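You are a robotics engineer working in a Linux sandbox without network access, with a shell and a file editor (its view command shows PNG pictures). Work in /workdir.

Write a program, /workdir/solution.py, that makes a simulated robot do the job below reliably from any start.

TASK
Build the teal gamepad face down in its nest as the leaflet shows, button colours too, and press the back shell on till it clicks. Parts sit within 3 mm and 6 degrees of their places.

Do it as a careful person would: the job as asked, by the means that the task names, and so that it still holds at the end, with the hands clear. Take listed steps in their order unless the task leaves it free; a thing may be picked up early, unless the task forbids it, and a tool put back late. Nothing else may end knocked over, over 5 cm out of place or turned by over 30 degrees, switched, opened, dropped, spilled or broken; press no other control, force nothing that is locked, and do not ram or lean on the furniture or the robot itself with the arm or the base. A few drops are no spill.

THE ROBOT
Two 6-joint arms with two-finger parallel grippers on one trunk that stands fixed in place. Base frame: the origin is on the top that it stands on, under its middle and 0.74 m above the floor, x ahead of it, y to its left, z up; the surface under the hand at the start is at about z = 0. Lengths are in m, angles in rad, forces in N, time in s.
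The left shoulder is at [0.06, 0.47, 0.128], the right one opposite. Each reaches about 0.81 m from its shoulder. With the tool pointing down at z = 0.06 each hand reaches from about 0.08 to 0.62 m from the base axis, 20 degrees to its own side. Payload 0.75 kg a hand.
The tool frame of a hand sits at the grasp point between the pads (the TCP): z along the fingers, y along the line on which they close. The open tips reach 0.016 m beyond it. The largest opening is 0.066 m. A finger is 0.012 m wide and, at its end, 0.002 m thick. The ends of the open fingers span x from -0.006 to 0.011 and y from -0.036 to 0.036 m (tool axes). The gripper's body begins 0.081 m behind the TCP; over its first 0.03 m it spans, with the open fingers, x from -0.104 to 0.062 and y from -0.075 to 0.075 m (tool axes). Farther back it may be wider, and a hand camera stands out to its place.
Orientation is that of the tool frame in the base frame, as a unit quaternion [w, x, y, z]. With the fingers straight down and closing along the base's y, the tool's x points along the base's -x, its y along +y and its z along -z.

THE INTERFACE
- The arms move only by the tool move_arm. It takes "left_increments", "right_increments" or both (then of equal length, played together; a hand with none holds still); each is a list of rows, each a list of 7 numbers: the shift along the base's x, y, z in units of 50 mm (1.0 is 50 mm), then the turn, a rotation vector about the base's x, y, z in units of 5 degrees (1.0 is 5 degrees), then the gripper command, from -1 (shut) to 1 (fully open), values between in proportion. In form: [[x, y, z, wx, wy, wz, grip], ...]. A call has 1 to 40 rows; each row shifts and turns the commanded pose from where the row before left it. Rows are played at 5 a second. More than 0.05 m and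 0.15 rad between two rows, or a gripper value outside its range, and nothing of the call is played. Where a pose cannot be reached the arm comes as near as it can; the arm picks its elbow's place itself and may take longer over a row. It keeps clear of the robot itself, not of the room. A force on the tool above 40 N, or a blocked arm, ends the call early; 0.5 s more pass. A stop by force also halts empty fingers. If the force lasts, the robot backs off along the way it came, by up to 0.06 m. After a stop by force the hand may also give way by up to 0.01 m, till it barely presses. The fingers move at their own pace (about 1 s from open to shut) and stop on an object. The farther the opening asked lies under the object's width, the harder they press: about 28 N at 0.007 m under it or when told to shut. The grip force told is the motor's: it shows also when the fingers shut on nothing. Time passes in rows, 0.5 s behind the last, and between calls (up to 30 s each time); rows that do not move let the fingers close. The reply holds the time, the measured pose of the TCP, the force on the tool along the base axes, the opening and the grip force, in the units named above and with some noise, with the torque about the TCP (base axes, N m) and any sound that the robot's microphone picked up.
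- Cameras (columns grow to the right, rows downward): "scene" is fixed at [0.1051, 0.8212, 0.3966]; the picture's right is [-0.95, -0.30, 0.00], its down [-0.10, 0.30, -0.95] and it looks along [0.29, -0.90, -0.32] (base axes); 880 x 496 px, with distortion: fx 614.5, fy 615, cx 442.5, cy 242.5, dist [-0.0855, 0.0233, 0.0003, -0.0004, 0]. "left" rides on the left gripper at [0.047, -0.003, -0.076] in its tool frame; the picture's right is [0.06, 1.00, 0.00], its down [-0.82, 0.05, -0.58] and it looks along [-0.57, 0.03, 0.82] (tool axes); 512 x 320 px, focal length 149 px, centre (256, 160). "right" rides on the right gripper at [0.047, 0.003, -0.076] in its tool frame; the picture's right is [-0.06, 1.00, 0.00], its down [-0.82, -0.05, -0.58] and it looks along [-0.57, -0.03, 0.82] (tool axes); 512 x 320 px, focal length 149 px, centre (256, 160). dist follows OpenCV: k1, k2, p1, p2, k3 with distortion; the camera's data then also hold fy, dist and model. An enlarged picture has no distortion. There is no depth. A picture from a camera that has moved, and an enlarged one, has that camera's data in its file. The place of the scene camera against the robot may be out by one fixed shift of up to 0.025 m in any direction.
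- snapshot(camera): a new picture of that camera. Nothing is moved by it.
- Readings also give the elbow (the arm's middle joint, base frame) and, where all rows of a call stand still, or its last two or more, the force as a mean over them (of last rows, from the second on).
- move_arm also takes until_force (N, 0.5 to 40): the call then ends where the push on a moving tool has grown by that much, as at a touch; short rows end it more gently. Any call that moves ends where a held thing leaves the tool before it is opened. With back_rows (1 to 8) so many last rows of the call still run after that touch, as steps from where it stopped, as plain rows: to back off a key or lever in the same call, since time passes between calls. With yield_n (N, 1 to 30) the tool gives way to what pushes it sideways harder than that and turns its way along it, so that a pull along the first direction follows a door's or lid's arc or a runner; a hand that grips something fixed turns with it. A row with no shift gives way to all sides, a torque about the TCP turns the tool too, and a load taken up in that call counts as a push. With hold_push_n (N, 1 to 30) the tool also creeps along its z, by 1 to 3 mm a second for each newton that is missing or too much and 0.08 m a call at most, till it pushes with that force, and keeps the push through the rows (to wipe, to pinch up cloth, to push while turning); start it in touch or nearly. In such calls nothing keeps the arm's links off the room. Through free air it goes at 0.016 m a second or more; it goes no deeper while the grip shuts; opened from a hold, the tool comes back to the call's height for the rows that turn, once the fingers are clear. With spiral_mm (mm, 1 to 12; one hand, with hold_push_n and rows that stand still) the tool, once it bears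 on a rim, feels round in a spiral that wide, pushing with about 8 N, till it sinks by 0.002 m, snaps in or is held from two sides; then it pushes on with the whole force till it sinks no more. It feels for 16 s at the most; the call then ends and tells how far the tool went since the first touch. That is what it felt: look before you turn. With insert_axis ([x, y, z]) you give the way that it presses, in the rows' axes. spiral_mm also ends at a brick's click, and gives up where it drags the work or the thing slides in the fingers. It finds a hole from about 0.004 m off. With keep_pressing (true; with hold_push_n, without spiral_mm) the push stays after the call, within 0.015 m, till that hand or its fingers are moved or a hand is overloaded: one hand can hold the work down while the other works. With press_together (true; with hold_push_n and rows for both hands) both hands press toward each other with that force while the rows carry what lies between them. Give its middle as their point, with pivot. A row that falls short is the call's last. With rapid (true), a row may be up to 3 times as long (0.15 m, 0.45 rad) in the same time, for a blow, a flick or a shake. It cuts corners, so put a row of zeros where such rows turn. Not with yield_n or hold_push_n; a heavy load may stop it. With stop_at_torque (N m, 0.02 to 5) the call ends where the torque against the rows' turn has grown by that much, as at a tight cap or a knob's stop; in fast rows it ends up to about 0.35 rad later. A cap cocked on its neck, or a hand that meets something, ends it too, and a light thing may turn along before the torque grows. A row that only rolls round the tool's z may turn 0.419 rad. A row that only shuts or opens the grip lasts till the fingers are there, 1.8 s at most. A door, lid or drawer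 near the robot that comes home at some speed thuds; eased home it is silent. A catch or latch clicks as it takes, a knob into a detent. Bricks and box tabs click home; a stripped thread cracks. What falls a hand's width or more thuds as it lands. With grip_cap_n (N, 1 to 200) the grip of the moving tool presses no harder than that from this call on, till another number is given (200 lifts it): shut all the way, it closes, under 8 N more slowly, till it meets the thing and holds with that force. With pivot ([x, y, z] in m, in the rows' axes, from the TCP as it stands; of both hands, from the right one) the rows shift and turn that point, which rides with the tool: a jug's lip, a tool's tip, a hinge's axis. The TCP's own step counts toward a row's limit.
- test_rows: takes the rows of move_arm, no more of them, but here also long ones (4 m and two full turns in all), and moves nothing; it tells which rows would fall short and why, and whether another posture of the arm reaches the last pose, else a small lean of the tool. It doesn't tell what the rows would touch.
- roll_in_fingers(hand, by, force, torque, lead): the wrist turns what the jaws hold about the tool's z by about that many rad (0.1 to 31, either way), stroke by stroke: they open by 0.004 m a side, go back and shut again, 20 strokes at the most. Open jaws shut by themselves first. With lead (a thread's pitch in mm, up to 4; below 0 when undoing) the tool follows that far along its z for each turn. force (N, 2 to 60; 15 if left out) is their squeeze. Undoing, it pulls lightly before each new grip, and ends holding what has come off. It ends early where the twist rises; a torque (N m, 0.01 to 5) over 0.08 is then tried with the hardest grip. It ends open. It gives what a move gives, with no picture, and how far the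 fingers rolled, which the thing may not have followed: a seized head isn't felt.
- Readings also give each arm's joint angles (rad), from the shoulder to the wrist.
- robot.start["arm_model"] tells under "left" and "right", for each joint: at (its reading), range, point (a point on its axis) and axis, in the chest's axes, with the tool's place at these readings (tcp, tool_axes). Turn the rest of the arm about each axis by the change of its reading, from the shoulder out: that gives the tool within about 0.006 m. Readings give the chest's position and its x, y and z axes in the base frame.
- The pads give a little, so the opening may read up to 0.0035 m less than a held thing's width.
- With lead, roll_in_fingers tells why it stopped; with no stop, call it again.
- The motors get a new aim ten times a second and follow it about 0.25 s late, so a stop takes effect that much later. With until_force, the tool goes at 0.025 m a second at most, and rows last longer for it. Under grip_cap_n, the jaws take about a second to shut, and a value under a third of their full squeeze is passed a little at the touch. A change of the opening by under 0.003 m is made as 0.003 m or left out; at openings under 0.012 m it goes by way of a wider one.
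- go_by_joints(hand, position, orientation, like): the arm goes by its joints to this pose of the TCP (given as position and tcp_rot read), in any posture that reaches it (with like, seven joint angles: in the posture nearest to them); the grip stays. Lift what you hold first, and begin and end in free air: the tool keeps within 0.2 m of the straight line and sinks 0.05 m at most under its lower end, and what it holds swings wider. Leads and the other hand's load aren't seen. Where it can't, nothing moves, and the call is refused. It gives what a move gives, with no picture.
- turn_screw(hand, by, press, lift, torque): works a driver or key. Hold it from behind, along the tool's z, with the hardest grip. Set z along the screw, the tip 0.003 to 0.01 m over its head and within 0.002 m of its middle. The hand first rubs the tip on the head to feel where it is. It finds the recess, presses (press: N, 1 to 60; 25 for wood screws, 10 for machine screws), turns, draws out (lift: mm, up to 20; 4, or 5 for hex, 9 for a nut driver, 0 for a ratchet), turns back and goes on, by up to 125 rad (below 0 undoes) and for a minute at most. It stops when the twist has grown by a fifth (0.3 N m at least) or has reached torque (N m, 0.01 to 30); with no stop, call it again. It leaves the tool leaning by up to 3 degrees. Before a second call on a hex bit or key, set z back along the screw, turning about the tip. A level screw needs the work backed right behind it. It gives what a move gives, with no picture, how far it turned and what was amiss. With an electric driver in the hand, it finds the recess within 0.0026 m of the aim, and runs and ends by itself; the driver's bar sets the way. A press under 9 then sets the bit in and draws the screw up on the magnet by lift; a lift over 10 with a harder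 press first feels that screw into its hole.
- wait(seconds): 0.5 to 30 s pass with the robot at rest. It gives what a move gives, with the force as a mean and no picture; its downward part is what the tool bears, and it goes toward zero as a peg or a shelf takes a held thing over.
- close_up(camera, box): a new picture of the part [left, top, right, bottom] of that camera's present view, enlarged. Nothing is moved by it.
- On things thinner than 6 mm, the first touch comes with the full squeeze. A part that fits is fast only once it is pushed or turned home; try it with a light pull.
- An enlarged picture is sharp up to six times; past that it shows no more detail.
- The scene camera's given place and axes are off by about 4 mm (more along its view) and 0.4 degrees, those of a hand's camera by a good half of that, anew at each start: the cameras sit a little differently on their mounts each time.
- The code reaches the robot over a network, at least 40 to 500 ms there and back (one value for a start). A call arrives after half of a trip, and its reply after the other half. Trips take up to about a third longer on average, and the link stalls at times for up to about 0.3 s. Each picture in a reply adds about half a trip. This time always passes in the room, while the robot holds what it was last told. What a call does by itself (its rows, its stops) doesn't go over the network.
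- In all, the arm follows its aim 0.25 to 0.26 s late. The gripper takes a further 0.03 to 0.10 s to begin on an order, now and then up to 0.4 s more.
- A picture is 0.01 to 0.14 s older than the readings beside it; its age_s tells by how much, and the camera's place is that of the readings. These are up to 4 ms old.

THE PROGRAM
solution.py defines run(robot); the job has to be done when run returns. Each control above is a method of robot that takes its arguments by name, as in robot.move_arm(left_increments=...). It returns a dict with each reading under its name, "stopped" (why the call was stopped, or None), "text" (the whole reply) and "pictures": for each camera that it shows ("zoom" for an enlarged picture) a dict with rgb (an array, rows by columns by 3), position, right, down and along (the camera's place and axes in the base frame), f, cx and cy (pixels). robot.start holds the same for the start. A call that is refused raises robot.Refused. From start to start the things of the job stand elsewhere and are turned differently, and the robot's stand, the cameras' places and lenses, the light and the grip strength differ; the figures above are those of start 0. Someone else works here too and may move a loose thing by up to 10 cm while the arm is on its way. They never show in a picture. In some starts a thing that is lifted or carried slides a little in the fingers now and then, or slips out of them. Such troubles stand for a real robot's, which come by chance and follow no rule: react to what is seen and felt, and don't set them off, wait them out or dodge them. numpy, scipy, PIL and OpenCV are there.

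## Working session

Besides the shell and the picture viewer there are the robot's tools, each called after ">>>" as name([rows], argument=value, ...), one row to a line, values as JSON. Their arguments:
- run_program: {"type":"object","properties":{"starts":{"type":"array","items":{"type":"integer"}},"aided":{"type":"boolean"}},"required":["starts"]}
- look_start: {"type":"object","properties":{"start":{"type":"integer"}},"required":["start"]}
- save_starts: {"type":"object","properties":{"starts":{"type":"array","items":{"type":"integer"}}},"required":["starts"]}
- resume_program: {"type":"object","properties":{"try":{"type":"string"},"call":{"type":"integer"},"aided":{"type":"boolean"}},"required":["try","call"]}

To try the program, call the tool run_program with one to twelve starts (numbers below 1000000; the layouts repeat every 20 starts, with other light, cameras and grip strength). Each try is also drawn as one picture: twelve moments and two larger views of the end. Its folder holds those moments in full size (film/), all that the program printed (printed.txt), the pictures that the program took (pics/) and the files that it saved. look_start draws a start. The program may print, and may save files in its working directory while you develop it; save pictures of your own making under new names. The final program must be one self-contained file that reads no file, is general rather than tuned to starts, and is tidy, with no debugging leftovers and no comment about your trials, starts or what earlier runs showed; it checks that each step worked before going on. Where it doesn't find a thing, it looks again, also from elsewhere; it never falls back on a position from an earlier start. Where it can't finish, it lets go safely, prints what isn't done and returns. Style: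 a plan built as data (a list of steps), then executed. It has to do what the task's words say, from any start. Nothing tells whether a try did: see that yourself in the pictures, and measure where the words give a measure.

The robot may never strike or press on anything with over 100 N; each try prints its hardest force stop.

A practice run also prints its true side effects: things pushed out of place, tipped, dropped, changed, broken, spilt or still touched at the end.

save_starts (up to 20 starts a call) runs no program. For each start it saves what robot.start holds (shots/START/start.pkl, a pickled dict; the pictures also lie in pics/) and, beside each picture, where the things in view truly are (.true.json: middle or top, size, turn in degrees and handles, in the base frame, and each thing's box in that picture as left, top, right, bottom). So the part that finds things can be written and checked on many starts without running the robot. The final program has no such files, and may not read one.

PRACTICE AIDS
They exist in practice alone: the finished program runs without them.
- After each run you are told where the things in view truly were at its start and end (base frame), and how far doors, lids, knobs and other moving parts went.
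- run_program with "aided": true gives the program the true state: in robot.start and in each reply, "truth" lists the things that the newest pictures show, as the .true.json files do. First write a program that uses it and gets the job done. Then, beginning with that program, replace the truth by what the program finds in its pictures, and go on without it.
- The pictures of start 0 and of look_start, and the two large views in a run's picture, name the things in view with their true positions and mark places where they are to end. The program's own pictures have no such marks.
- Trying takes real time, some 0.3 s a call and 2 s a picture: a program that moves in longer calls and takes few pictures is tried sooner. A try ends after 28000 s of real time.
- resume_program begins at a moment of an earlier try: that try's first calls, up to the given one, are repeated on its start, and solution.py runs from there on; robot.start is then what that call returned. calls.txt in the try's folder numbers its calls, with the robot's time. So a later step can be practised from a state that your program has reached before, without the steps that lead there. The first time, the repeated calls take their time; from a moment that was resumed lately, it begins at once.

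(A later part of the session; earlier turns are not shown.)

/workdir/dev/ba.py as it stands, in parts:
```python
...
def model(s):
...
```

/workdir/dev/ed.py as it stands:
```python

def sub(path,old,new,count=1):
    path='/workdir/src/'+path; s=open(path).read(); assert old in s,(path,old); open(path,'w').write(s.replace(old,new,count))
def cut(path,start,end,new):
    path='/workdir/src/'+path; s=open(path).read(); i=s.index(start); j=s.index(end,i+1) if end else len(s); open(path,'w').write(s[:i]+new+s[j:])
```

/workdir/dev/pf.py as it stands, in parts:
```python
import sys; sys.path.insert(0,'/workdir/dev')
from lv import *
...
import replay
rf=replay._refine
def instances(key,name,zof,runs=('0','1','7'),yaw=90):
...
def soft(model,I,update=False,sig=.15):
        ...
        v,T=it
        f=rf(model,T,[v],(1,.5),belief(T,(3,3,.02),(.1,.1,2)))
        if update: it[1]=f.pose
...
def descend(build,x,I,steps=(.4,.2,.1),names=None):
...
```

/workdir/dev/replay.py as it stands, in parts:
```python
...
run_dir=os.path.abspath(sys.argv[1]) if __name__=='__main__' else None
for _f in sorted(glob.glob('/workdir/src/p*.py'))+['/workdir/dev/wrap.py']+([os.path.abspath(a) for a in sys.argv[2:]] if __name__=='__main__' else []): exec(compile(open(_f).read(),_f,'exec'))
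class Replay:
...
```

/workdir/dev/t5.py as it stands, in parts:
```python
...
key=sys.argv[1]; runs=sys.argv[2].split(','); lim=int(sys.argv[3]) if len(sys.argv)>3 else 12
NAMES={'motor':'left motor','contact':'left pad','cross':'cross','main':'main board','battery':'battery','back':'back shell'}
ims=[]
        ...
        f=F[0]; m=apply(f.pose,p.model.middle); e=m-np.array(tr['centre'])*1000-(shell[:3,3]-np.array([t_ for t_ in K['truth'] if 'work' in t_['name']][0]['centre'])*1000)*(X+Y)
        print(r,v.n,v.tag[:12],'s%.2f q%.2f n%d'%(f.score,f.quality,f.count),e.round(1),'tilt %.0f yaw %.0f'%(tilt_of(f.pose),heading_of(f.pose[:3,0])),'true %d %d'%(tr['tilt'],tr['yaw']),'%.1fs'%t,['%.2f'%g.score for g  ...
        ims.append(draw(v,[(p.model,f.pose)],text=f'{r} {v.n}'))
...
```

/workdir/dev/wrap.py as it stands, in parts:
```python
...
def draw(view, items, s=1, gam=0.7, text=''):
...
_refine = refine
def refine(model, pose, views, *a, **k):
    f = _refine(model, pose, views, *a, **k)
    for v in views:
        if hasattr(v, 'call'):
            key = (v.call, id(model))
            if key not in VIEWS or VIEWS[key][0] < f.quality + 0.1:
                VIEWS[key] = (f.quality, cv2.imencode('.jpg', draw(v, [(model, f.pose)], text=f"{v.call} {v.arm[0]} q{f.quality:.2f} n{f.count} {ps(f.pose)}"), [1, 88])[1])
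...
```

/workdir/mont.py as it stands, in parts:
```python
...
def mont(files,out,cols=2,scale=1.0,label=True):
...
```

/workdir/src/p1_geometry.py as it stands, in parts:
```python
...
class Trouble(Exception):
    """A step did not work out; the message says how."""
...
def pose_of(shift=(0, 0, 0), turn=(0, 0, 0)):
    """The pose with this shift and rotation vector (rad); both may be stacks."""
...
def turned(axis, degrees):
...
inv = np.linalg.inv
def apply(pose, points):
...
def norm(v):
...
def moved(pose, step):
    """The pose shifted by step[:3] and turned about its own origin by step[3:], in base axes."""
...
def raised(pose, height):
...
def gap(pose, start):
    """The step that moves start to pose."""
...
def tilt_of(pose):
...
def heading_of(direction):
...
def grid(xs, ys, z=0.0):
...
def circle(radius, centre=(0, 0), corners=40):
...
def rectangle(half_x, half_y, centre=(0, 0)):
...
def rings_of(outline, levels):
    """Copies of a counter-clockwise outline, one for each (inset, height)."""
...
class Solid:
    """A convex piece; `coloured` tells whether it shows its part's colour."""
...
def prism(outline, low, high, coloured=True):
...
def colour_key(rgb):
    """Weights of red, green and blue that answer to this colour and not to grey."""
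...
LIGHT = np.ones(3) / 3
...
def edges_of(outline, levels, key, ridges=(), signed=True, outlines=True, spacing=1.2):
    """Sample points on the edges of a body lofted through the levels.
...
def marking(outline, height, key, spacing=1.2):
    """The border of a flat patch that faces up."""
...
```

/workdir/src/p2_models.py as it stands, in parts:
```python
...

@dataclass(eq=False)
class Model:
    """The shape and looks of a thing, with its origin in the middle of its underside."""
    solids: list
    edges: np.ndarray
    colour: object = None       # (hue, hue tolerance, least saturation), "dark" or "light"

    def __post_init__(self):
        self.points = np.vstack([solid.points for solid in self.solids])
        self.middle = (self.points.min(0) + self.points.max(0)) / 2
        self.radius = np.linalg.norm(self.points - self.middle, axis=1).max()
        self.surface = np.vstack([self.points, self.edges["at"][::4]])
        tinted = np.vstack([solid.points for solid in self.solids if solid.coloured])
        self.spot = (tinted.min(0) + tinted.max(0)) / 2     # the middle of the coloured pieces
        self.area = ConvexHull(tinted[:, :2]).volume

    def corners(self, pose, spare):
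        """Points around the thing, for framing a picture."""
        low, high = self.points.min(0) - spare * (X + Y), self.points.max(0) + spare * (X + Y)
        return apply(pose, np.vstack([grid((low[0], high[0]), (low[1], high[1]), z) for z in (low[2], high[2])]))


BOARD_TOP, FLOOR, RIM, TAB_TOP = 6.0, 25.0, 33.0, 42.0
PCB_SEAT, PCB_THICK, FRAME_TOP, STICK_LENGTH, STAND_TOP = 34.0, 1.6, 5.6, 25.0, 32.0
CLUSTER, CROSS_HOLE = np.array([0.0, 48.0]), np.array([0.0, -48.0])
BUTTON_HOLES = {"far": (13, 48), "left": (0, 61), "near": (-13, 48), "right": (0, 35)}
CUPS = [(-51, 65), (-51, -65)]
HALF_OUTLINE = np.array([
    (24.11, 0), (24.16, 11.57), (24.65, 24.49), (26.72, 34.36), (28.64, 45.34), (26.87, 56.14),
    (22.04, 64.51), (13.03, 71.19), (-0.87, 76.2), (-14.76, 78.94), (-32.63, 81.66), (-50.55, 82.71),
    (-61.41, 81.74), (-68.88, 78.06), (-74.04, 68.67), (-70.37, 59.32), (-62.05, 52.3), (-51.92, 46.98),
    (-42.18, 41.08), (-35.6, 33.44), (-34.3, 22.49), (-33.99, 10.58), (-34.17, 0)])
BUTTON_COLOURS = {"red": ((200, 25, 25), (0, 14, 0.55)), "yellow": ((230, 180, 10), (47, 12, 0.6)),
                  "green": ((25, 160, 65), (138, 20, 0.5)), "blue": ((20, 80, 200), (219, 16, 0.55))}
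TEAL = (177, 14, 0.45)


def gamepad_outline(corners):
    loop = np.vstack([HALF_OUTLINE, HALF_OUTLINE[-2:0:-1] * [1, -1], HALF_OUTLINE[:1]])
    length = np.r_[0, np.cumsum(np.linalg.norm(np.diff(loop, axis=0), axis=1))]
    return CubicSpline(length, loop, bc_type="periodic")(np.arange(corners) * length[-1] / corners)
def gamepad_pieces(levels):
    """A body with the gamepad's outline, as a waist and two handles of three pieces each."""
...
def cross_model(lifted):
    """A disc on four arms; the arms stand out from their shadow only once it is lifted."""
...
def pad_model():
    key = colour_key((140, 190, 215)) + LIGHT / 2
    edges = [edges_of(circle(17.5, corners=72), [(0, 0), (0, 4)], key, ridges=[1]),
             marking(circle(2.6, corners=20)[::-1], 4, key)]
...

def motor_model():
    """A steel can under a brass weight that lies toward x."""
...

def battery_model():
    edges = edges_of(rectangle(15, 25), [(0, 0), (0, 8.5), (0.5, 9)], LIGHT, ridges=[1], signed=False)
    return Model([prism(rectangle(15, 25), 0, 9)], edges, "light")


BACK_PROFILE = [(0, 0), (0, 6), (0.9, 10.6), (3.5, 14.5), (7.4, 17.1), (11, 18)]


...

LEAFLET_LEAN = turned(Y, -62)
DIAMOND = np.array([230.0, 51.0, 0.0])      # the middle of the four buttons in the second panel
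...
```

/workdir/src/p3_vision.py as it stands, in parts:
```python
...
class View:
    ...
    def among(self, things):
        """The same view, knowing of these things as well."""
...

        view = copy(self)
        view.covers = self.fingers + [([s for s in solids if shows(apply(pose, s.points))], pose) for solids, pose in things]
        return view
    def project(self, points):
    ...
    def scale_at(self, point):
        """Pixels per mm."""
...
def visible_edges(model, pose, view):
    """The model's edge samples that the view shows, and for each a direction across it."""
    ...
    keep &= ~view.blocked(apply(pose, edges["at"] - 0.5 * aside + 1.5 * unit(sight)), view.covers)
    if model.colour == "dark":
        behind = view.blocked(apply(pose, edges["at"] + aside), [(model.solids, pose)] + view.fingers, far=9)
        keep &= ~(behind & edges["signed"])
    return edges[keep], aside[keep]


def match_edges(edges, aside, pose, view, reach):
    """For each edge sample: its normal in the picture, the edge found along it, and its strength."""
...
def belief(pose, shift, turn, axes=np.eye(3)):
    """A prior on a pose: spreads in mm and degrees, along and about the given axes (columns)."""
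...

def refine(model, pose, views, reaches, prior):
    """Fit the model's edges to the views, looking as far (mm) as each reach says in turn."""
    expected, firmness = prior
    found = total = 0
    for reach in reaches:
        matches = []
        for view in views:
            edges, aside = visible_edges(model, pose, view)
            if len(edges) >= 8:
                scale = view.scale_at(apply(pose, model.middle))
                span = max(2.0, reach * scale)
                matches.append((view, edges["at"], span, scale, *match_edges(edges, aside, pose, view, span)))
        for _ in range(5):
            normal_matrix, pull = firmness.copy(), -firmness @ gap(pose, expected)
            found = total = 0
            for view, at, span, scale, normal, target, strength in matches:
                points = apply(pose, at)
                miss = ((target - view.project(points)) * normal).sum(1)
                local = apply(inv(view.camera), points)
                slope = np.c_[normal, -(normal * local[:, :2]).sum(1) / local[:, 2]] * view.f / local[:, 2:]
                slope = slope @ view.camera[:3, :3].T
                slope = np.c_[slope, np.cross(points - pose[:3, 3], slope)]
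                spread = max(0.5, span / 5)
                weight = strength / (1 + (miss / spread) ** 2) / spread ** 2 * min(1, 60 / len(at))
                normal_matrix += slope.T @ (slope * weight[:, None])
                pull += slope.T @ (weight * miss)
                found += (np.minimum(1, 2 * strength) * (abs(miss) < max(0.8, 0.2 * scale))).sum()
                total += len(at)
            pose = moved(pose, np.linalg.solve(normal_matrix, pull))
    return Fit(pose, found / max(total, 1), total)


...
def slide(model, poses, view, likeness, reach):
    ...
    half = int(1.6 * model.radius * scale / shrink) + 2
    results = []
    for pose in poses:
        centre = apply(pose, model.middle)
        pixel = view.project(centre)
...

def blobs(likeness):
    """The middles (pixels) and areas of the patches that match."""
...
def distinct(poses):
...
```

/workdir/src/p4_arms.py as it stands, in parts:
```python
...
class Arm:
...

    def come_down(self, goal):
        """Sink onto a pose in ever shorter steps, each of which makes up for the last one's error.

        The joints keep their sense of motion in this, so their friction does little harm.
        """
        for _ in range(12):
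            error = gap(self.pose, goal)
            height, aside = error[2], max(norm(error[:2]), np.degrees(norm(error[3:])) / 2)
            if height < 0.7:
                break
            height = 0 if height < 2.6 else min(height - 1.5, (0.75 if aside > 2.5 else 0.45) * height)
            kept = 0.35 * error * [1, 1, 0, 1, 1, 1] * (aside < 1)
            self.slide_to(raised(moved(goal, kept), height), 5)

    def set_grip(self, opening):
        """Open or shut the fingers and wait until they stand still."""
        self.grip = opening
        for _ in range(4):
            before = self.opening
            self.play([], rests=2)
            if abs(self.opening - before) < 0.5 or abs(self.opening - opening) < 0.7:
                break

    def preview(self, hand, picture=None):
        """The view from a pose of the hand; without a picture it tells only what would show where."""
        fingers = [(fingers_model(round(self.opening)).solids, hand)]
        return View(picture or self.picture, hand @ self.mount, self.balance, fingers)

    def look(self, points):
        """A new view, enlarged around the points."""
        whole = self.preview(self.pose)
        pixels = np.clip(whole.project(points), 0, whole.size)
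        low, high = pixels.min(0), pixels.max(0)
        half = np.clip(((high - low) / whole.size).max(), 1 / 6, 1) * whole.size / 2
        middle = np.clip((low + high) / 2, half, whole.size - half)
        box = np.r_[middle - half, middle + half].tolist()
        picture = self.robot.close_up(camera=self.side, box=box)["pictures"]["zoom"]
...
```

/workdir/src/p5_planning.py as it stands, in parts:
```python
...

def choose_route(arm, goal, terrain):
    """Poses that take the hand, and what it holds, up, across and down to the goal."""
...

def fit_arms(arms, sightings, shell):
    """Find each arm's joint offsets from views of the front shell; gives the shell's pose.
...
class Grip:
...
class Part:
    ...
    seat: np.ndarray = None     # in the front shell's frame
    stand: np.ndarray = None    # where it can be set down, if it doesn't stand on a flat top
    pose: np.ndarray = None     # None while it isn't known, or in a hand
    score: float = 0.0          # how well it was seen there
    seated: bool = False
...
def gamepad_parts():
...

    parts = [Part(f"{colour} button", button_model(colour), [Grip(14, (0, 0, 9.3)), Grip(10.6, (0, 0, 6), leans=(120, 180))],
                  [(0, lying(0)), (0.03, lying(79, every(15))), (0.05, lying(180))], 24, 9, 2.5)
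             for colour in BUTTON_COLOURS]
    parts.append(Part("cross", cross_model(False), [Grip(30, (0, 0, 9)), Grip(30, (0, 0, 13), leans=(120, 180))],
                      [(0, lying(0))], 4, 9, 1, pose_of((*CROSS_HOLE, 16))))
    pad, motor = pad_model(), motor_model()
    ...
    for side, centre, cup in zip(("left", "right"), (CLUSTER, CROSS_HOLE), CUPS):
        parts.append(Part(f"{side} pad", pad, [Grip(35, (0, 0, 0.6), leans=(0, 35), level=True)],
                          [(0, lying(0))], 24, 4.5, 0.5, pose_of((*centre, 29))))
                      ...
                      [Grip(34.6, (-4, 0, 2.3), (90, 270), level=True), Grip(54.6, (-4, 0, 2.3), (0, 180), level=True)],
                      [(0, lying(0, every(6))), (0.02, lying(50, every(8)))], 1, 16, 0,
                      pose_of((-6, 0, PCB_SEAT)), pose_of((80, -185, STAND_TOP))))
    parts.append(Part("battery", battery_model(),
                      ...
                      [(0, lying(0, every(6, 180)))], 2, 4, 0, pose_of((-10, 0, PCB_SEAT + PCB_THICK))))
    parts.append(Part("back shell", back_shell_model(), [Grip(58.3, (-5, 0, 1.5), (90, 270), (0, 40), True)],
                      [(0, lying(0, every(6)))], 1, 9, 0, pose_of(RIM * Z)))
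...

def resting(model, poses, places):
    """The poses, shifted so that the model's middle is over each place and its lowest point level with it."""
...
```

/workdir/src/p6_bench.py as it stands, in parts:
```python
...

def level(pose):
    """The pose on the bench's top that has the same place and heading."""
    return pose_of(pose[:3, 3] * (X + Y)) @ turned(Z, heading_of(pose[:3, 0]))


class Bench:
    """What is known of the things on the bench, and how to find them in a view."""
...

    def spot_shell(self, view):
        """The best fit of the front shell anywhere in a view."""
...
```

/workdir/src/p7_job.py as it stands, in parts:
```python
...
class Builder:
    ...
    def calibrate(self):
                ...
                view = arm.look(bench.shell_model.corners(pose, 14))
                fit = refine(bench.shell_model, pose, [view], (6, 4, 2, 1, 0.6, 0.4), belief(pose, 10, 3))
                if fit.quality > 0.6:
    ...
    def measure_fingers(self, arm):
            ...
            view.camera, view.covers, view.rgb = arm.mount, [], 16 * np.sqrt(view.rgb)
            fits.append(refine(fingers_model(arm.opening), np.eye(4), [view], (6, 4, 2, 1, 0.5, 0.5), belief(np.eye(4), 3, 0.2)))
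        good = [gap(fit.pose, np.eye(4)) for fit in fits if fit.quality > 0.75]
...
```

View /workdir/v/a.png

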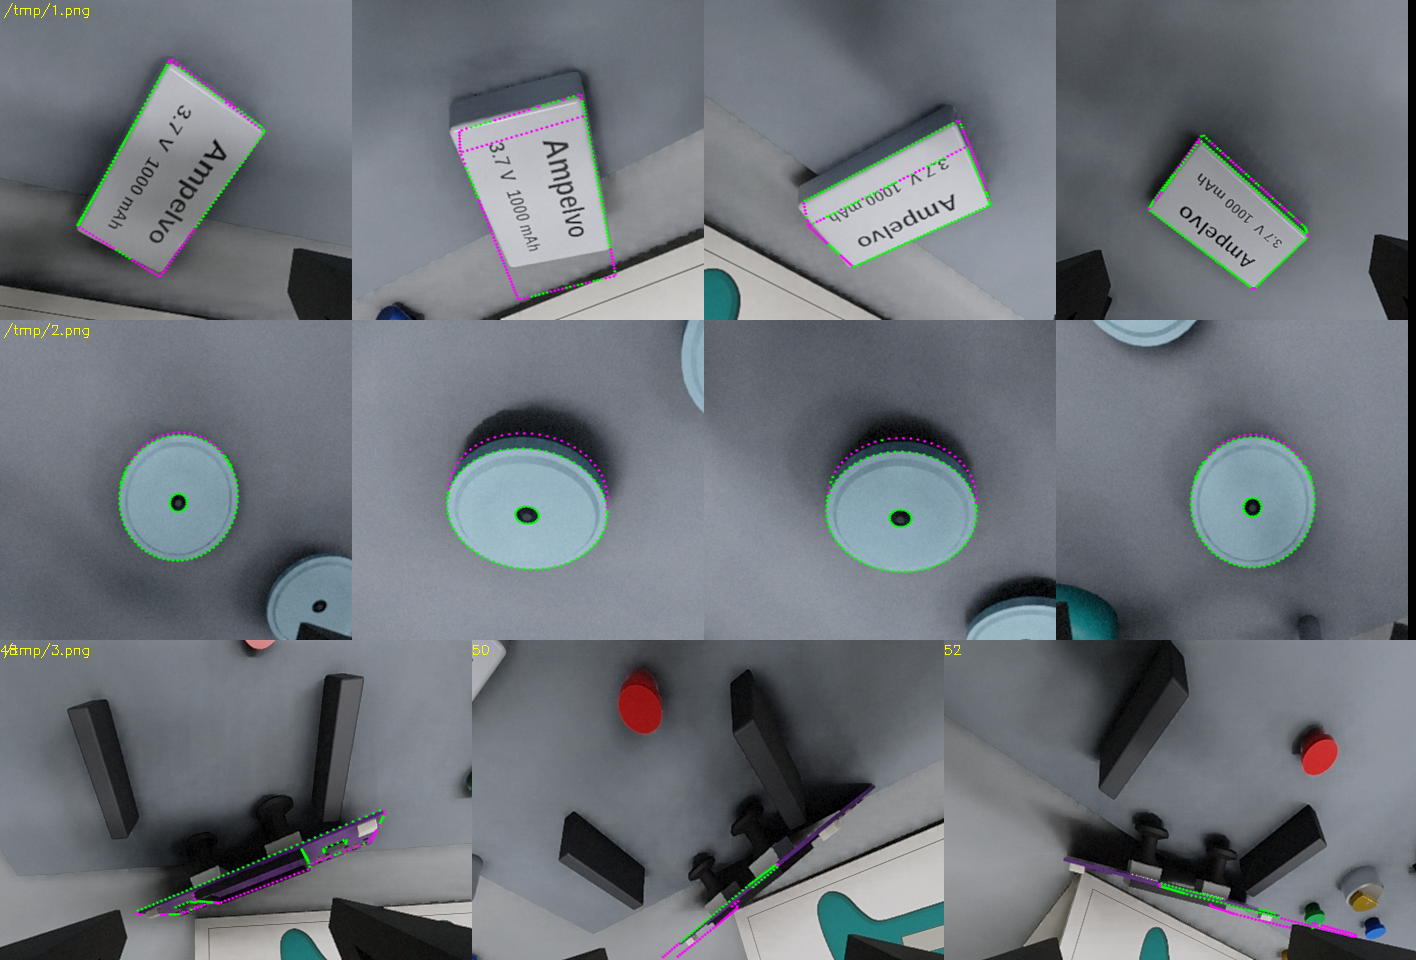

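```bash
cd /workdir; python3 - <<'E'
import sys; sys.path.insert(0,'/workdir/dev')
from ed import *
cut('p2_models.py','def battery_model','BACK_PROFILE','''def battery_model():
    levels = [(1, 0), (0, 1), (0, 8), (1, 9)]
    edges = edges_of(rectangle(15, 25), levels, LIGHT, ridges=[2, 3], signed=False)
    return Model([prism(rectangle(15, 25), 0, 8, False), Solid(rings_of(rectangle(15, 25), levels[2:]))], edges, "light")


''')
E
sed -i 's/belief(T,(3,3,.02),(.1,.1,2))/belief(T,(3,3,ZS[0]),(.1,.1,2))/; s/^rf=replay._refine/rf=replay._refine; ZS=[.02]; DZ=-1.2/; s/+zof$/+zof+DZ/' dev/pf.py
cat > /tmp/a.py <<'E'
import sys; sys.path.insert(0,'/workdir/dev')
from pf import *
I=instances('battery','battery',0); print(len(I))
def build(x):
    hx,hy,c,H,c2,cb=x
    levels=[(cb,0),(0,cb),(0,H-c2),(c,H)]; R=rectangle(hx,hy)
    return Model([prism(R,0,8,False),Solid(rings_of(R,levels[2:]))],edges_of(R,levels,LIGHT,ridges=[2,3],signed=False),'light')
x=descend(build,[15,25,1,9,1,1],I,(.3,.12))
M=build(x); ims=[draw(v,[(M,T)],2)[100:540,230:790] for v,T in I[:3]]
I=instances('contact','left pad',0,('1','7')); print(len(I))
def build(x):
    R,H,r,c=x
    key = colour_key((140, 190, 215)) + LIGHT / 2
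    edges = [edges_of(circle(R, corners=72), [(c,0),(0, c), (0, H)], key, ridges=[2]), marking(circle(r, corners=20)[::-1], H, key)]
    return Model([prism(circle(17.5, corners=24), 0, 4)], np.concatenate(edges), (197, 16, 0.17))
x=descend(build,[17.5,4,2.6,.3],I,(.3,.12))
M=build(x); ims+=[draw(v,[(M,T)],2)[100:540,230:790] for v,T in I[:3]]
mont(ims,'/workdir/v/a.png',3,1)
I=instances('back','back shell',0); print(len(I)); ZS[0]=.3
def build(x):
    lx,hx,hy,a,b,c,d,e,f,g,top,ins=x
    prof=[(ins,0),(ins,a),(b,c),(d,e),(f,g),(11,top)]
    key = colour_key((10, 150, 145))
    edges = [edges_of(gamepad_outline(160), prof, key, spacing=4), marking(rectangle(hx, hy, (lx, 0))[::-1], top, key, 2)]
    return Model(gamepad_pieces(prof), np.concatenate(edges), TEAL)
x=descend(build,[-6,8,20,6,.9,10.6,3.5,14.5,7.4,17.1,18,0],I,(.4,.15))
E
rm -f v/a.png; time python3 /tmp/a.py
```

```text
9
0.3 [15.  24.7  1.   9.3  1.   1. ] 0.495
0.3 [14.7 24.7  0.7  9.3  1.   1. ] 0.578
0.12 [14.7  24.82  0.58  9.3   1.    1.  ] 0.578
0.12 [14.7  24.7   0.58  9.3   1.    1.  ] 0.595
12
0.3 [17.5  3.4  2.6  0.3] 0.769
0.3 [17.5  3.4  2.6  0.3] 0.782
0.12 [17.5   3.28  2.48  0.3 ] 0.795
0.12 [17.5   3.4   2.48  0.42] 0.817
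9
0.4 [-5.6  7.6 19.6  5.6  1.7 10.6  3.5 14.5  7.  17.1 18.   0.4] 0.508
0.4 [-5.2  7.2 20.8  6.8  1.7 11.   3.5 14.5  6.6 17.1 18.   0.4] 0.589
0.15 [-5.05  7.2  20.8   6.8   1.7  11.3   3.5  14.5   6.6  17.1  18.    0.4 ] 0.611
0.15 [-4.9   7.05 20.65  6.95  1.7  11.45  3.35 14.5   6.6  17.1  18.    0.4 ] 0.621
real	0m31.846s
user	0m31.202s
sys	0m0.259s
```

View /workdir/v/a.png

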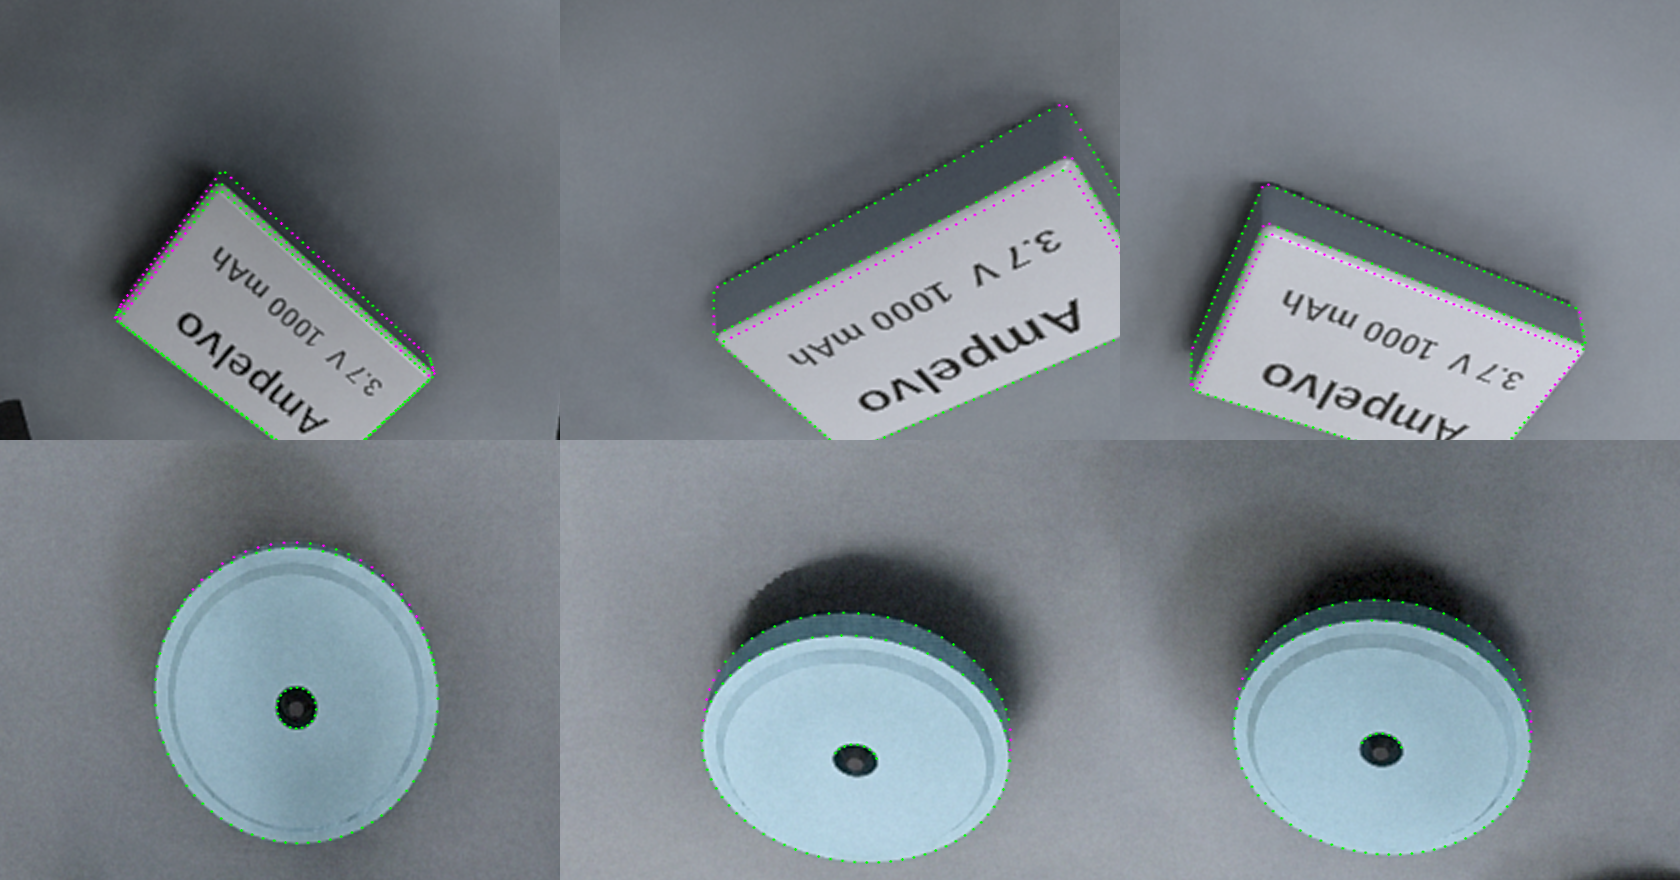

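```bash
cd /workdir; python3 - <<'E'
import sys; sys.path.insert(0,'/workdir/dev')
from ed import *
cut('p2_models.py','def battery_model','LEAFLET_LEAN','''def battery_model():
    """Only its top looks light; the sides mirror the bench."""
    outline = rectangle(14.7, 24.7)
    edges = edges_of(outline, [(0, 0.6), (0, 8.5)], LIGHT, ridges=[1], signed=False)
    return Model([prism(rectangle(15, 25), 0, 8.2, False), prism(outline, 8.2, 9)], edges, "light")


def back_shell_model():
    key = colour_key((10, 150, 145))
    profile = [(0.3, 0), (0.3, 7), (1.7, 11.4), (3.4, 14.5), (6.6, 17.1), (10.5, 18)]
    edges = [edges_of(gamepad_outline(160), profile, key, spacing=4),
             marking(rectangle(7, 20.7, (-5, 0))[::-1], 18, key, 2)]
    return Model(gamepad_pieces(profile), np.concatenate(edges), TEAL)


''')
cut('p2_models.py','''    edges = [edges_of(circle(17.5''','def motor_model','''    edges = [edges_of(circle(17.5, corners=72), [(0, 0), (0, 3)], key, ridges=[1]),
             marking(circle(2.5, corners=20)[::-1], 3.1, key)]
    return Model([prism(circle(17.5, corners=24), 0, 3)], np.concatenate(edges), (197, 16, 0.17))


''')
sub('p3_vision.py','''            if model.colour == "dark":
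                poses = snap(model, poses, view, grain, 0.6 * model.radius)
            for pose in distinct(poses):
                reaches = [reach for reach in (6, 4, 2.5, 1.5, 1, 0.6, 0.5) if reach < model.radius / 4]
                fit = refine(model, pose, [view], reaches[2:] if model.colour == "dark" else reaches, belief(pose, shift, turn))
''','''            reaches = [reach for reach in (6, 4, *FINE) if reach < model.radius / 4]
            if model.colour in ("dark", "light") and model.radius < 40:
                poses, reaches = snap(model, poses, view, grain, 9), FINE[1:]
            for pose in distinct(poses):
                fit = refine(model, pose, view, reaches, belief(pose, shift, turn))
''')
sub('p3_vision.py','''def refine(model, pose, views, reaches, prior):
    """Fit the model's edges to the views, looking as far (mm) as each reach says in turn."""
    expected, firmness = prior
    found = total = 0
    for reach in reaches:
        matches = []
        for view in views:
            edges, aside = visible_edges(model, pose, view)
            if len(edges) >= 8:
                scale = view.scale_at(apply(pose, model.middle))
                span = max(2.0, reach * scale)
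                matches.append((view, edges["at"], span, scale, *match_edges(edges, aside, pose, view, span)))
        for _ in range(5):
            normal_matrix, pull = firmness.copy(), -firmness @ gap(pose, expected)
            found = total = 0
            for view, at, span, scale, normal, target, strength in matches:
                points = apply(pose, at)
                miss = ((target - view.project(points)) * normal).sum(1)
                local = apply(inv(view.camera), points)
                slope = np.c_[normal, -(normal * local[:, :2]).sum(1) / local[:, 2]] * view.f / local[:, 2:]
                slope = slope @ view.camera[:3, :3].T
                slope = np.c_[slope, np.cross(points - pose[:3, 3], slope)]
                spread = max(0.5, span / 5)
                weight = strength / (1 + (miss / spread) ** 2) / spread ** 2 * min(1, 60 / len(at))
                normal_matrix += slope.T @ (slope * weight[:, None])
                pull += slope.T @ (weight * miss)
                found += (np.minimum(1, 2 * strength) * (abs(miss) < max(0.8, 0.2 * scale))).sum()
                total += len(at)
            pose = moved(pose, np.linalg.solve(normal_matrix, pull))
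    return Fit(pose, found / max(total, 1), total)
''','''def refine(model, pose, view, reaches, prior):
    """Fit the model's edges to a view, looking as far (mm) as each reach says in turn."""
    expected, firmness = prior
    for reach in reaches:
        edges, aside = visible_edges(model, pose, view)
        if len(edges) < 8:
            return Fit(pose)
        scale = view.scale_at(apply(pose, model.middle))
        span = max(2.0, reach * scale)
        normal, target, strength = match_edges(edges, aside, pose, view, span)
        spread = max(0.5, span / 5)
        for _ in range(5):
            points = apply(pose, edges["at"])
            miss = ((target - view.project(points)) * normal).sum(1)
            local = apply(inv(view.camera), points)
            slope = np.c_[normal, -(normal * local[:, :2]).sum(1) / local[:, 2]] * view.f / local[:, 2:]
            slope = slope @ view.camera[:3, :3].T
            slope = np.c_[slope, np.cross(points - pose[:3, 3], slope)]
            weight = strength / (1 + (miss / spread) ** 2) / spread ** 2 * min(1, 60 / len(edges))
            pull = slope.T @ (weight * miss) - firmness @ gap(pose, expected)
            pose = moved(pose, np.linalg.solve(firmness + slope.T @ (slope * weight[:, None]), pull))
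    found = np.minimum(1, 2 * strength) * (abs(miss) < max(0.8, 0.2 * scale))
    return Fit(pose, found.mean(), len(edges))
''')
sub('p3_vision.py','''@dataclass
class Fit:''','''FINE = (2.5, 1.5, 1, 0.6, 0.5)      # reaches of a fit that starts close


@dataclass
class Fit:''')
sub('p3_vision.py','''def blobs(''','''def track(model, view, prior, reach, poses=None):
    """The best fit of a thing that should be within `reach` of the prior's pose, or of one of the poses."""
    expected = prior[0]
    grain = view.grain(max(1.0, 0.3 * view.scale_at(apply(expected, model.middle))))
    starts = [expected] + snap(model, [expected] if poses is None else poses, view, grain, reach)[:3]
    return max((refine(model, pose, view, FINE[1:], prior) for pose in starts), key=lambda fit: fit.quality)


def blobs(''')
sub('p3_vision.py','''        view = copy(self)
        view.covers''','''        view = copy(self)
        view.covers''')
sub('p3_vision.py','''    results = []
    for pose in poses:
        edges, _ = visible_edges(model, pose, view.among([]))''','''    results = []
    for pose in poses:
        edges, _ = visible_edges(model, pose, view)''')

# arms
cut('p4_arms.py','    def come_down','    def set_grip','''    def come_down(self, goal):
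        """Sink onto a pose in ever shorter steps, each of which makes up for the last one's error.

        The joints keep their sense of motion in this, so their friction does little harm.
        If something is in the way, the hand goes back to where it began.
        """
        start, lag = self.aim, 0
        for _ in range(12):
            error = gap(self.pose, goal)
            height, aside = error[2], max(norm(error[:2]), np.degrees(norm(error[3:])) / 2)
            if height < 0.7:
                return
            wanted = 0 if height < 2.6 else min(height - 1.5, (0.75 if aside > 2.5 else 0.45) * height)
            kept = 0.35 * error * [1, 1, 0, 1, 1, 1] * (aside < 1)
            self.slide_to(raised(moved(goal, kept), wanted), 5)
            left = gap(self.pose, goal)[2]
            lag = lag + left - wanted if height - left < 0.5 * (height - wanted) else 0
            if lag > 14:
                break
        self.return_to(start)
        raise Trouble(f"something is in the way of the {self.side} hand")

    def return_to(self, aim):
        """Take back all that was commanded since the motors had this aim."""
        self.way = np.sign(aim - self.aim)
        if not self.play(np.linspace(self.aim, aim, 5)[1:]):
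            raise Trouble(f"the {self.side} arm was stopped: {self.reply['stopped']}")

    def rise(self, height):
        goal = raised(self.pose, height)
        for _ in range(4):
            self.slide_to(raised(self.pose, gap(goal, self.pose)[2]), 6)
            if gap(goal, self.pose)[2] < 0.35 * height:
                break

''')
sub('p4_arms.py','''    def preview(''','''    def holds(self, width):
        return -4.5 < self.opening - width < 2.5

    def preview(''')

# planning
cut('p5_planning.py','def choose_route','def fit_arms','''def free_room(arm, hands, terrain):
    """For each pose, the margin by which the hand and its load stay clear."""
    opening = max(arm.grip, arm.opening)
    points = [hand_points(round(opening))[0], hand_points(round(arm.opening))[0]]
    if arm.load:
        points.append(apply(arm.load.held, arm.load.part.model.surface))
    return np.minimum(terrain.clearance(hands, opening), terrain.room(hands, np.vstack(points), 12))


def choose_route(arm, goal, terrain):
    """Poses between which straight ways take the hand up, across and down to the goal."""
    start, best = arm.pose, None
    for height in (0, 55, 65, 80, 100, 130, 165, 200):
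        tops = [arm.within_reach(raised(end, max(0, height - end[2, 3]))) for end in (start, goal)]
        room = free_room(arm, arm.line(*tops, 6), terrain).min()
        if best is None or room > best[0]:
            best = room, tops
        if room >= 10:
            break
    if best[0] < 2:
        raise Trouble(f"no free way for the {arm.side} hand")
    stops = [start]
    for stop in (*best[1], goal):
        if norm(gap(stop, stops[-1]) * [1, 1, 1, 99, 99, 99]) > 1:
            stops.append(stop)
    return stops


def choose_viewpoint(arm, point, distance, slant, bearing, terrain):
    """A pose from which the camera sees the point from this far, and its cost.

    The line of sight should be `slant` degrees off the vertical and, if given, run along `bearing`.
    """
    azimuth, lean, aside = (a.ravel() for a in np.meshgrid(np.arange(-180, 180, 15), np.arange(-50, 31, 5), (6, 13, 20)))
    hands = hand_pose((0, 0, 0), azimuth, lean)
    sights = -(hands @ turned(Y, -aside))[:, :3, 2]
    hands[:, :3, 3] = point + distance * sights - hands[:, :3, :3] @ arm.mount[:3, 3]
    angles = arm.chain.inverse(hands) - arm.offsets
    if bearing is None:
        astray = abs(aside - lean - slant)
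    else:
        astray = np.degrees(np.arccos(np.clip(sights @ (turned(Z, bearing) @ turned(Y, -slant))[:3, 2], -1, 1)))
    cost = astray / 12 + abs(aside - 13) / 20 + abs(lean) / 60
    cost += (abs(angles - arm.angles) * [1, 1, 0.5, 0.4, 0.4, 0.4]).sum(1)
    line = point + sights[:, None] * np.arange(16, 90, 4)[:, None]
    cost += 3 * (line[..., 2] < terrain.height(line, 4)).any(1)
    usable = np.flatnonzero(arm.chain.allows(angles) & (hands[:, 2, 3] > 52))
    usable = usable[terrain.clearance(hands[usable], WIDEST) >= 10]
    if not len(usable):
        return None, np.inf
    best = usable[cost[usable].argmin()]
    return hands[best], cost[best]


''')
sub('p5_planning.py','''    stand: np.ndarray = None    # where it can be set down, if it doesn't stand on a flat top
''','''    stand: np.ndarray = None    # where it can be set down, if it doesn't stand on a flat top
    lifted: Model = None        # its looks in the hand, if they differ
''')
sub('p5_planning.py','''4, 9, 1, pose_of((*CROSS_HOLE, 16))))''','''4, 9, 1, pose_of((*CROSS_HOLE, 16)), lifted=cross_model(True)))''')
sub('p5_planning.py','Grip(14, (0, 0, 9.3))','Grip(14, (0, 0, 8.8))')
sub('p5_planning.py','Grip(30, (0, 0, 9)), Grip(30, (0, 0, 13), leans=(120, 180))','Grip(30, (0, 0, 8.5))')
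sub('p5_planning.py','Grip(35, (0, 0, 0.6)','Grip(35, (0, 0, 0.3)')
sub('p5_planning.py','1, 16, 0,\n','1, 7.5, 0,\n')
cut('p5_planning.py','@dataclass\nclass Transfer',None,'''@dataclass
class Transfer:
    """One carry of a part, to its seat or to a stopover on the bench."""
    part: Part
    arm: Arm
    held: np.ndarray            # the part in the hand's frame
    width: float
    opening: float
    target: np.ndarray
    cost: float
    final: bool = False


def strain(arm, hands):
    """How awkward poses of the hand are for the arm; infinite where it cannot work."""
    angles = arm.chain.inverse(hands) - arm.offsets
    lean = 180 - tilt_of(hands)
    cost = (lean / 22) ** 2 + 4 * np.maximum(0, 0.85 - angles[..., 2]) + 0.25 * abs(angles[..., 5])
    return np.where(arm.chain.allows(angles) & arm.reaches(raised(hands, 30)) & (lean < 52), cost, np.inf)


def tightness(clearance):
    return np.where(clearance < 0, np.inf, 5 / (1 + np.maximum(clearance, 0)) ** 1.3)


def grasps_of(grip, heading, step=1):
    """The hand's poses in the part's frame; a round part's go round from the heading."""
    azimuths = grip.azimuths or heading + np.arange(0, 360, 15 * step)
    leans = [lean for lean in range(-180, 180, 5 * step) if grip.leans[0] <= abs(lean) <= grip.leans[1]]
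    azimuth, lean = (a.ravel() for a in np.meshgrid(azimuths, leans))
    return hand_pose(grip.place + grip.level * 4.6 * abs(np.sin(np.radians(lean)))[:, None] * Z, azimuth, lean)


def pick_choices(part, arm, terrain):
    """The grasps by which this arm can take the part where it lies: (cost, grasp, width, opening)."""
    choices = []
    for grip in part.grips:
        grasps = grasps_of(grip, heading_of(part.pose[2, :3]))
        costs = strain(arm, part.pose @ grasps) + 20 * (part.pose @ grasps)[:, 2, 1] ** 2
        grasps, costs = grasps[costs < np.inf], costs[costs < np.inf]
        if len(grasps):
            openings = np.minimum(grip.width + np.array([12, 8, 5]), WIDEST)
            extra = np.array([tightness(terrain.clearance(part.pose @ grasps, opening)) + 0.5 * k
                              for k, opening in enumerate(openings)])
            choices += [(cost, grasp, grip.width, openings[k])
                        for cost, grasp, k in zip(costs + extra.min(0), grasps, extra.argmin(0)) if cost < np.inf]
    return sorted(choices, key=lambda choice: choice[0])


def best_transfer(part, choices, targets_for, terrain):
    """The cheapest of each arm's grasps with any target; `targets_for` gives a grasp's targets and their costs."""
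    best = Transfer(part, *[None] * 5, np.inf)
    for arm, own in choices.items():
        for cost, grasp, width, opening in own:
            targets, costs = targets_for(grasp)
            if cost + np.min(costs, initial=np.inf) >= best.cost:
                continue
            costs = cost + costs + strain(arm, targets @ grasp)
            order = [k for k in np.argsort(costs)[:30] if costs[k] < best.cost]
            if order:
                costs = costs[order] + tightness(terrain.clearance(targets[order] @ grasp, min(width + 5, WIDEST)))
                if costs.min() < best.cost:
                    best = Transfer(part, arm, inv(grasp), width, opening, targets[order[costs.argmin()]], costs.min())
    return best


def onward_costs(part, arms, starts, seats):
    """What it would cost to take the part from each start to its seat."""
    grasps = np.concatenate([grasps_of(grip, 0, 2) for grip in part.grips])
    costs = np.full(len(starts), 25.0)
    for arm in arms:
        at_seat = strain(arm, seats[::max(1, len(seats) // 12), None] @ grasps).min(0)
        good = np.argsort(at_seat)[:36]
        costs = np.minimum(costs, (strain(arm, starts[:, None] @ grasps[good]) + at_seat[good]).min(1))
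    return costs


def stopovers(part, arms, bench, terrain):
    """For best_transfer: the ways to set a part down where either arm can take it anew."""
    if part.stand is not None:
        upright = (bench.shell @ part.stand @ turned(Z, [0, 180]))
    else:
        places = bench.free_places(part.model.radius, terrain)
        far = np.max([np.linalg.norm(places - arm.chain.shoulder, axis=1) for arm in arms], axis=0)
        places = places[np.argsort(far + 3 * np.maximum(0, 200 - places[:, 0]))[:14]]
        upright = resting(part.model, level(bench.shell) @ turned(Z, np.arange(0, 360, 15)), places[:, None]).reshape(-1, 4, 4)
    costs = onward_costs(part, arms, upright, part.seats(bench.shell))

    def targets_for(grasp):
        if grasp[2, 2] < 0.2:
            return upright, costs
        on_side = upright[::2, None] @ turned(grasp[:3, 1], [90, -90])
        on_side = resting(part.model, on_side, upright[::2, None, :3, 3]).reshape(-1, 4, 4)
        return on_side, np.full(len(on_side), 15.0)

    return targets_for


def plan_transfer(part, arms, bench, reluctance):
    """The part's next carry: straight to its seat, unless a stopover is cheaper by more than `reluctance`."""
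    terrain = bench.terrain(without=part)
    choices = {arm: pick_choices(part, arm, terrain) for arm in arms}
    seats = raised(part.seats(bench.shell), part.release)
    best = best_transfer(part, choices, lambda grasp: (seats, np.zeros(1)), terrain)
    best.final = True
    if best.cost > reluctance + 2:
        relay = best_transfer(part, {arm: own[:60] for arm, own in choices.items()}, stopovers(part, arms, bench, terrain), terrain)
        best = relay if relay.cost + reluctance < best.cost else best
    if best.arm is None:
        raise Trouble(f"neither hand can take the {part.name} where it lies")
    return best
''')
sub('p5_planning.py','''def resting(''','''def level(pose):
    """The pose on the bench's top that has the same place and heading."""
    return pose_of(pose[:3, 3] * (X + Y)) @ turned(Z, heading_of(pose[:3, 0]))


def resting(''')
cut('p6_bench.py','def level(pose)','class Bench','')
sub('p6_bench.py','''    def spot_shell(''','''    def free_places(self, radius, terrain):
        """Points on flat tops that have room around them for a thing of this size."""
        places = grid(range(150, 460, 15), range(-300, 301, 15))
        disc = np.vstack([circle(r, corners=24) for r in np.linspace(0, radius + 2, 5)])
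        around = places[:, None, :2] + disc
        places[:, 2] = terrain.height(around).min(1)
        return places[(terrain.height(around, 12).max(1) < places[:, 2] + 0.5) & (places[:, 2] < BOARD_TOP + 1)]

    def spot_shell(''')
sub('p7_job.py','bench.shell_model, pose, [view]','bench.shell_model, pose, view')
sub('p7_job.py','np.eye(4), [view]','np.eye(4), view')
E
python3 - <<'E'
s=open('/workdir/dev/wrap.py').read()
s=s.replace('''def refine(model, pose, views, *a, **k):
    f = _refine(model, pose, views, *a, **k)
    for v in views:''','''def refine(model, pose, view, *a, **k):
    f = _refine(model, pose, view, *a, **k)
    for v in [view]:''').replace('f.quality + 0.1','f.quality')
open('/workdir/dev/wrap.py','w').write(s)
E
sed -i 's/rf(model,T,\[v\]/rf(model,T,v/' dev/pf.py
python3 dev/t5.py battery 1,7,0 0;  python3 dev/t5.py back 1,7,0 0; python3 dev/t5.py contact 7 0
```

```text
1 42 flat battery s0.89 q0.87 n179 [-3.7 -0.3 -1.6] tilt 1 yaw -1 true 0 -90 0.2s ['0.19']
1 44 flat battery s0.65 q0.80 n209 [-3.5  0.6 -3.4] tilt 1 yaw 179 true 0 -90 0.1s []
1 46 flat battery s0.92 q0.89 n209 [-2.8  0.3 -2.3] tilt 1 yaw 180 true 0 -90 0.2s ['0.45']
7 72 flat battery s0.72 q0.79 n209 [ 0.3  1.9 -5.7] tilt 9 yaw 71 true 0 -19 0.4s ['0.52', '0.10', '0.06']
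7 74 flat battery s0.81 q0.65 n209 [-2.3  1.3 -2.8] tilt 2 yaw 71 true 0 -19 0.4s ['0.39', '0.38', '0.37']
7 76 flat battery s0.88 q0.80 n209 [-1.   1.  -3.1] tilt 1 yaw 71 true 0 -19 0.3s ['0.39', '0.37']
0 42 flat battery s0.77 q0.73 n209 [ 1.8  0.3 -2.7] tilt 3 yaw 1 true 0 -90 0.3s ['0.23', '0.19']
0 44 flat battery s0.84 q0.77 n209 [ 0.3  1.  -1.8] tilt 1 yaw -180 true 0 -90 0.3s ['0.84', '0.29']
0 46 flat battery s0.85 q0.75 n209 [ 0.9 -0.1 -0.9] tilt 0 yaw -179 true 0 -90 0.1s []
1 103 teal back sh s0.87 q0.87 n197 [ 2.2 -1.8 -0.6] tilt 1 yaw -1 true 0 -90 0.2s []
1 105 teal back sh s0.93 q0.89 n217 [ 2.2 -0.9 -1.2] tilt 0 yaw -1 true 0 -90 0.2s []
1 107 teal back sh s0.90 q0.89 n218 [ 1.6 -2.1 -0.4] tilt 1 yaw -1 true 0 -90 0.2s []
7 91 teal back sh s0.85 q0.89 n205 [ 0.5 -1.3 -0.2] tilt 2 yaw -0 true 0 -90 0.2s []
7 93 teal back sh s0.89 q0.88 n218 [ 0.5  0.  -0.6] tilt 0 yaw 0 true 0 -90 0.2s []
7 95 teal back sh s0.87 q0.86 n219 [-0.4 -0.8 -1. ] tilt 1 yaw 0 true 0 -90 0.2s []
0 99 teal back sh s0.86 q0.86 n210 [-3.4  0.5 -0.5] tilt 1 yaw 1 true 0 -90 0.2s []
0 101 teal back sh s0.90 q0.85 n217 [-4.   1.1 -0.5] tilt 0 yaw 1 true 0 -90 0.2s []
0 103 teal back sh s0.89 q0.87 n217 [-4.2 -0.4 -0.1] tilt 1 yaw 1 true 0 -90 0.2s []
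7 85 contact pad s0.88 q0.88 n108 [-0.3 58.5  0. ] tilt 1 yaw 1 true 0 -90 0.1s ['0.87', '0.26', '0.26']
7 87 contact pad s0.94 q0.94 n129 [-0.3  1.  -0.8] tilt 0 yaw 3 true 0 -90 0.1s ['0.55']
7 89 contact pad s0.95 q0.96 n128 [-1.1 -0.8 -1.6] tilt 1 yaw 4 true 0 -90 0.1s ['0.72', '0.18']
7 97 contact pad s0.83 q0.85 n122 [ 0.3 -1.  -0.5] tilt 1 yaw -1 true 0 -90 0.1s ['0.51', '0.28', '0.26']
7 99 contact pad s0.94 q0.95 n129 [-0.1  1.1 -0.2] tilt 0 yaw 0 true 0 -90 0.1s ['0.93', '0.24', '0.19']
7 101 contact pad s0.58 q0.43 n129 [ 3.2  5.9 -8.2] tilt 4 yaw -5 true 0 -90 0.1s ['0.48', '0.39', '0.19', '0.19']
```

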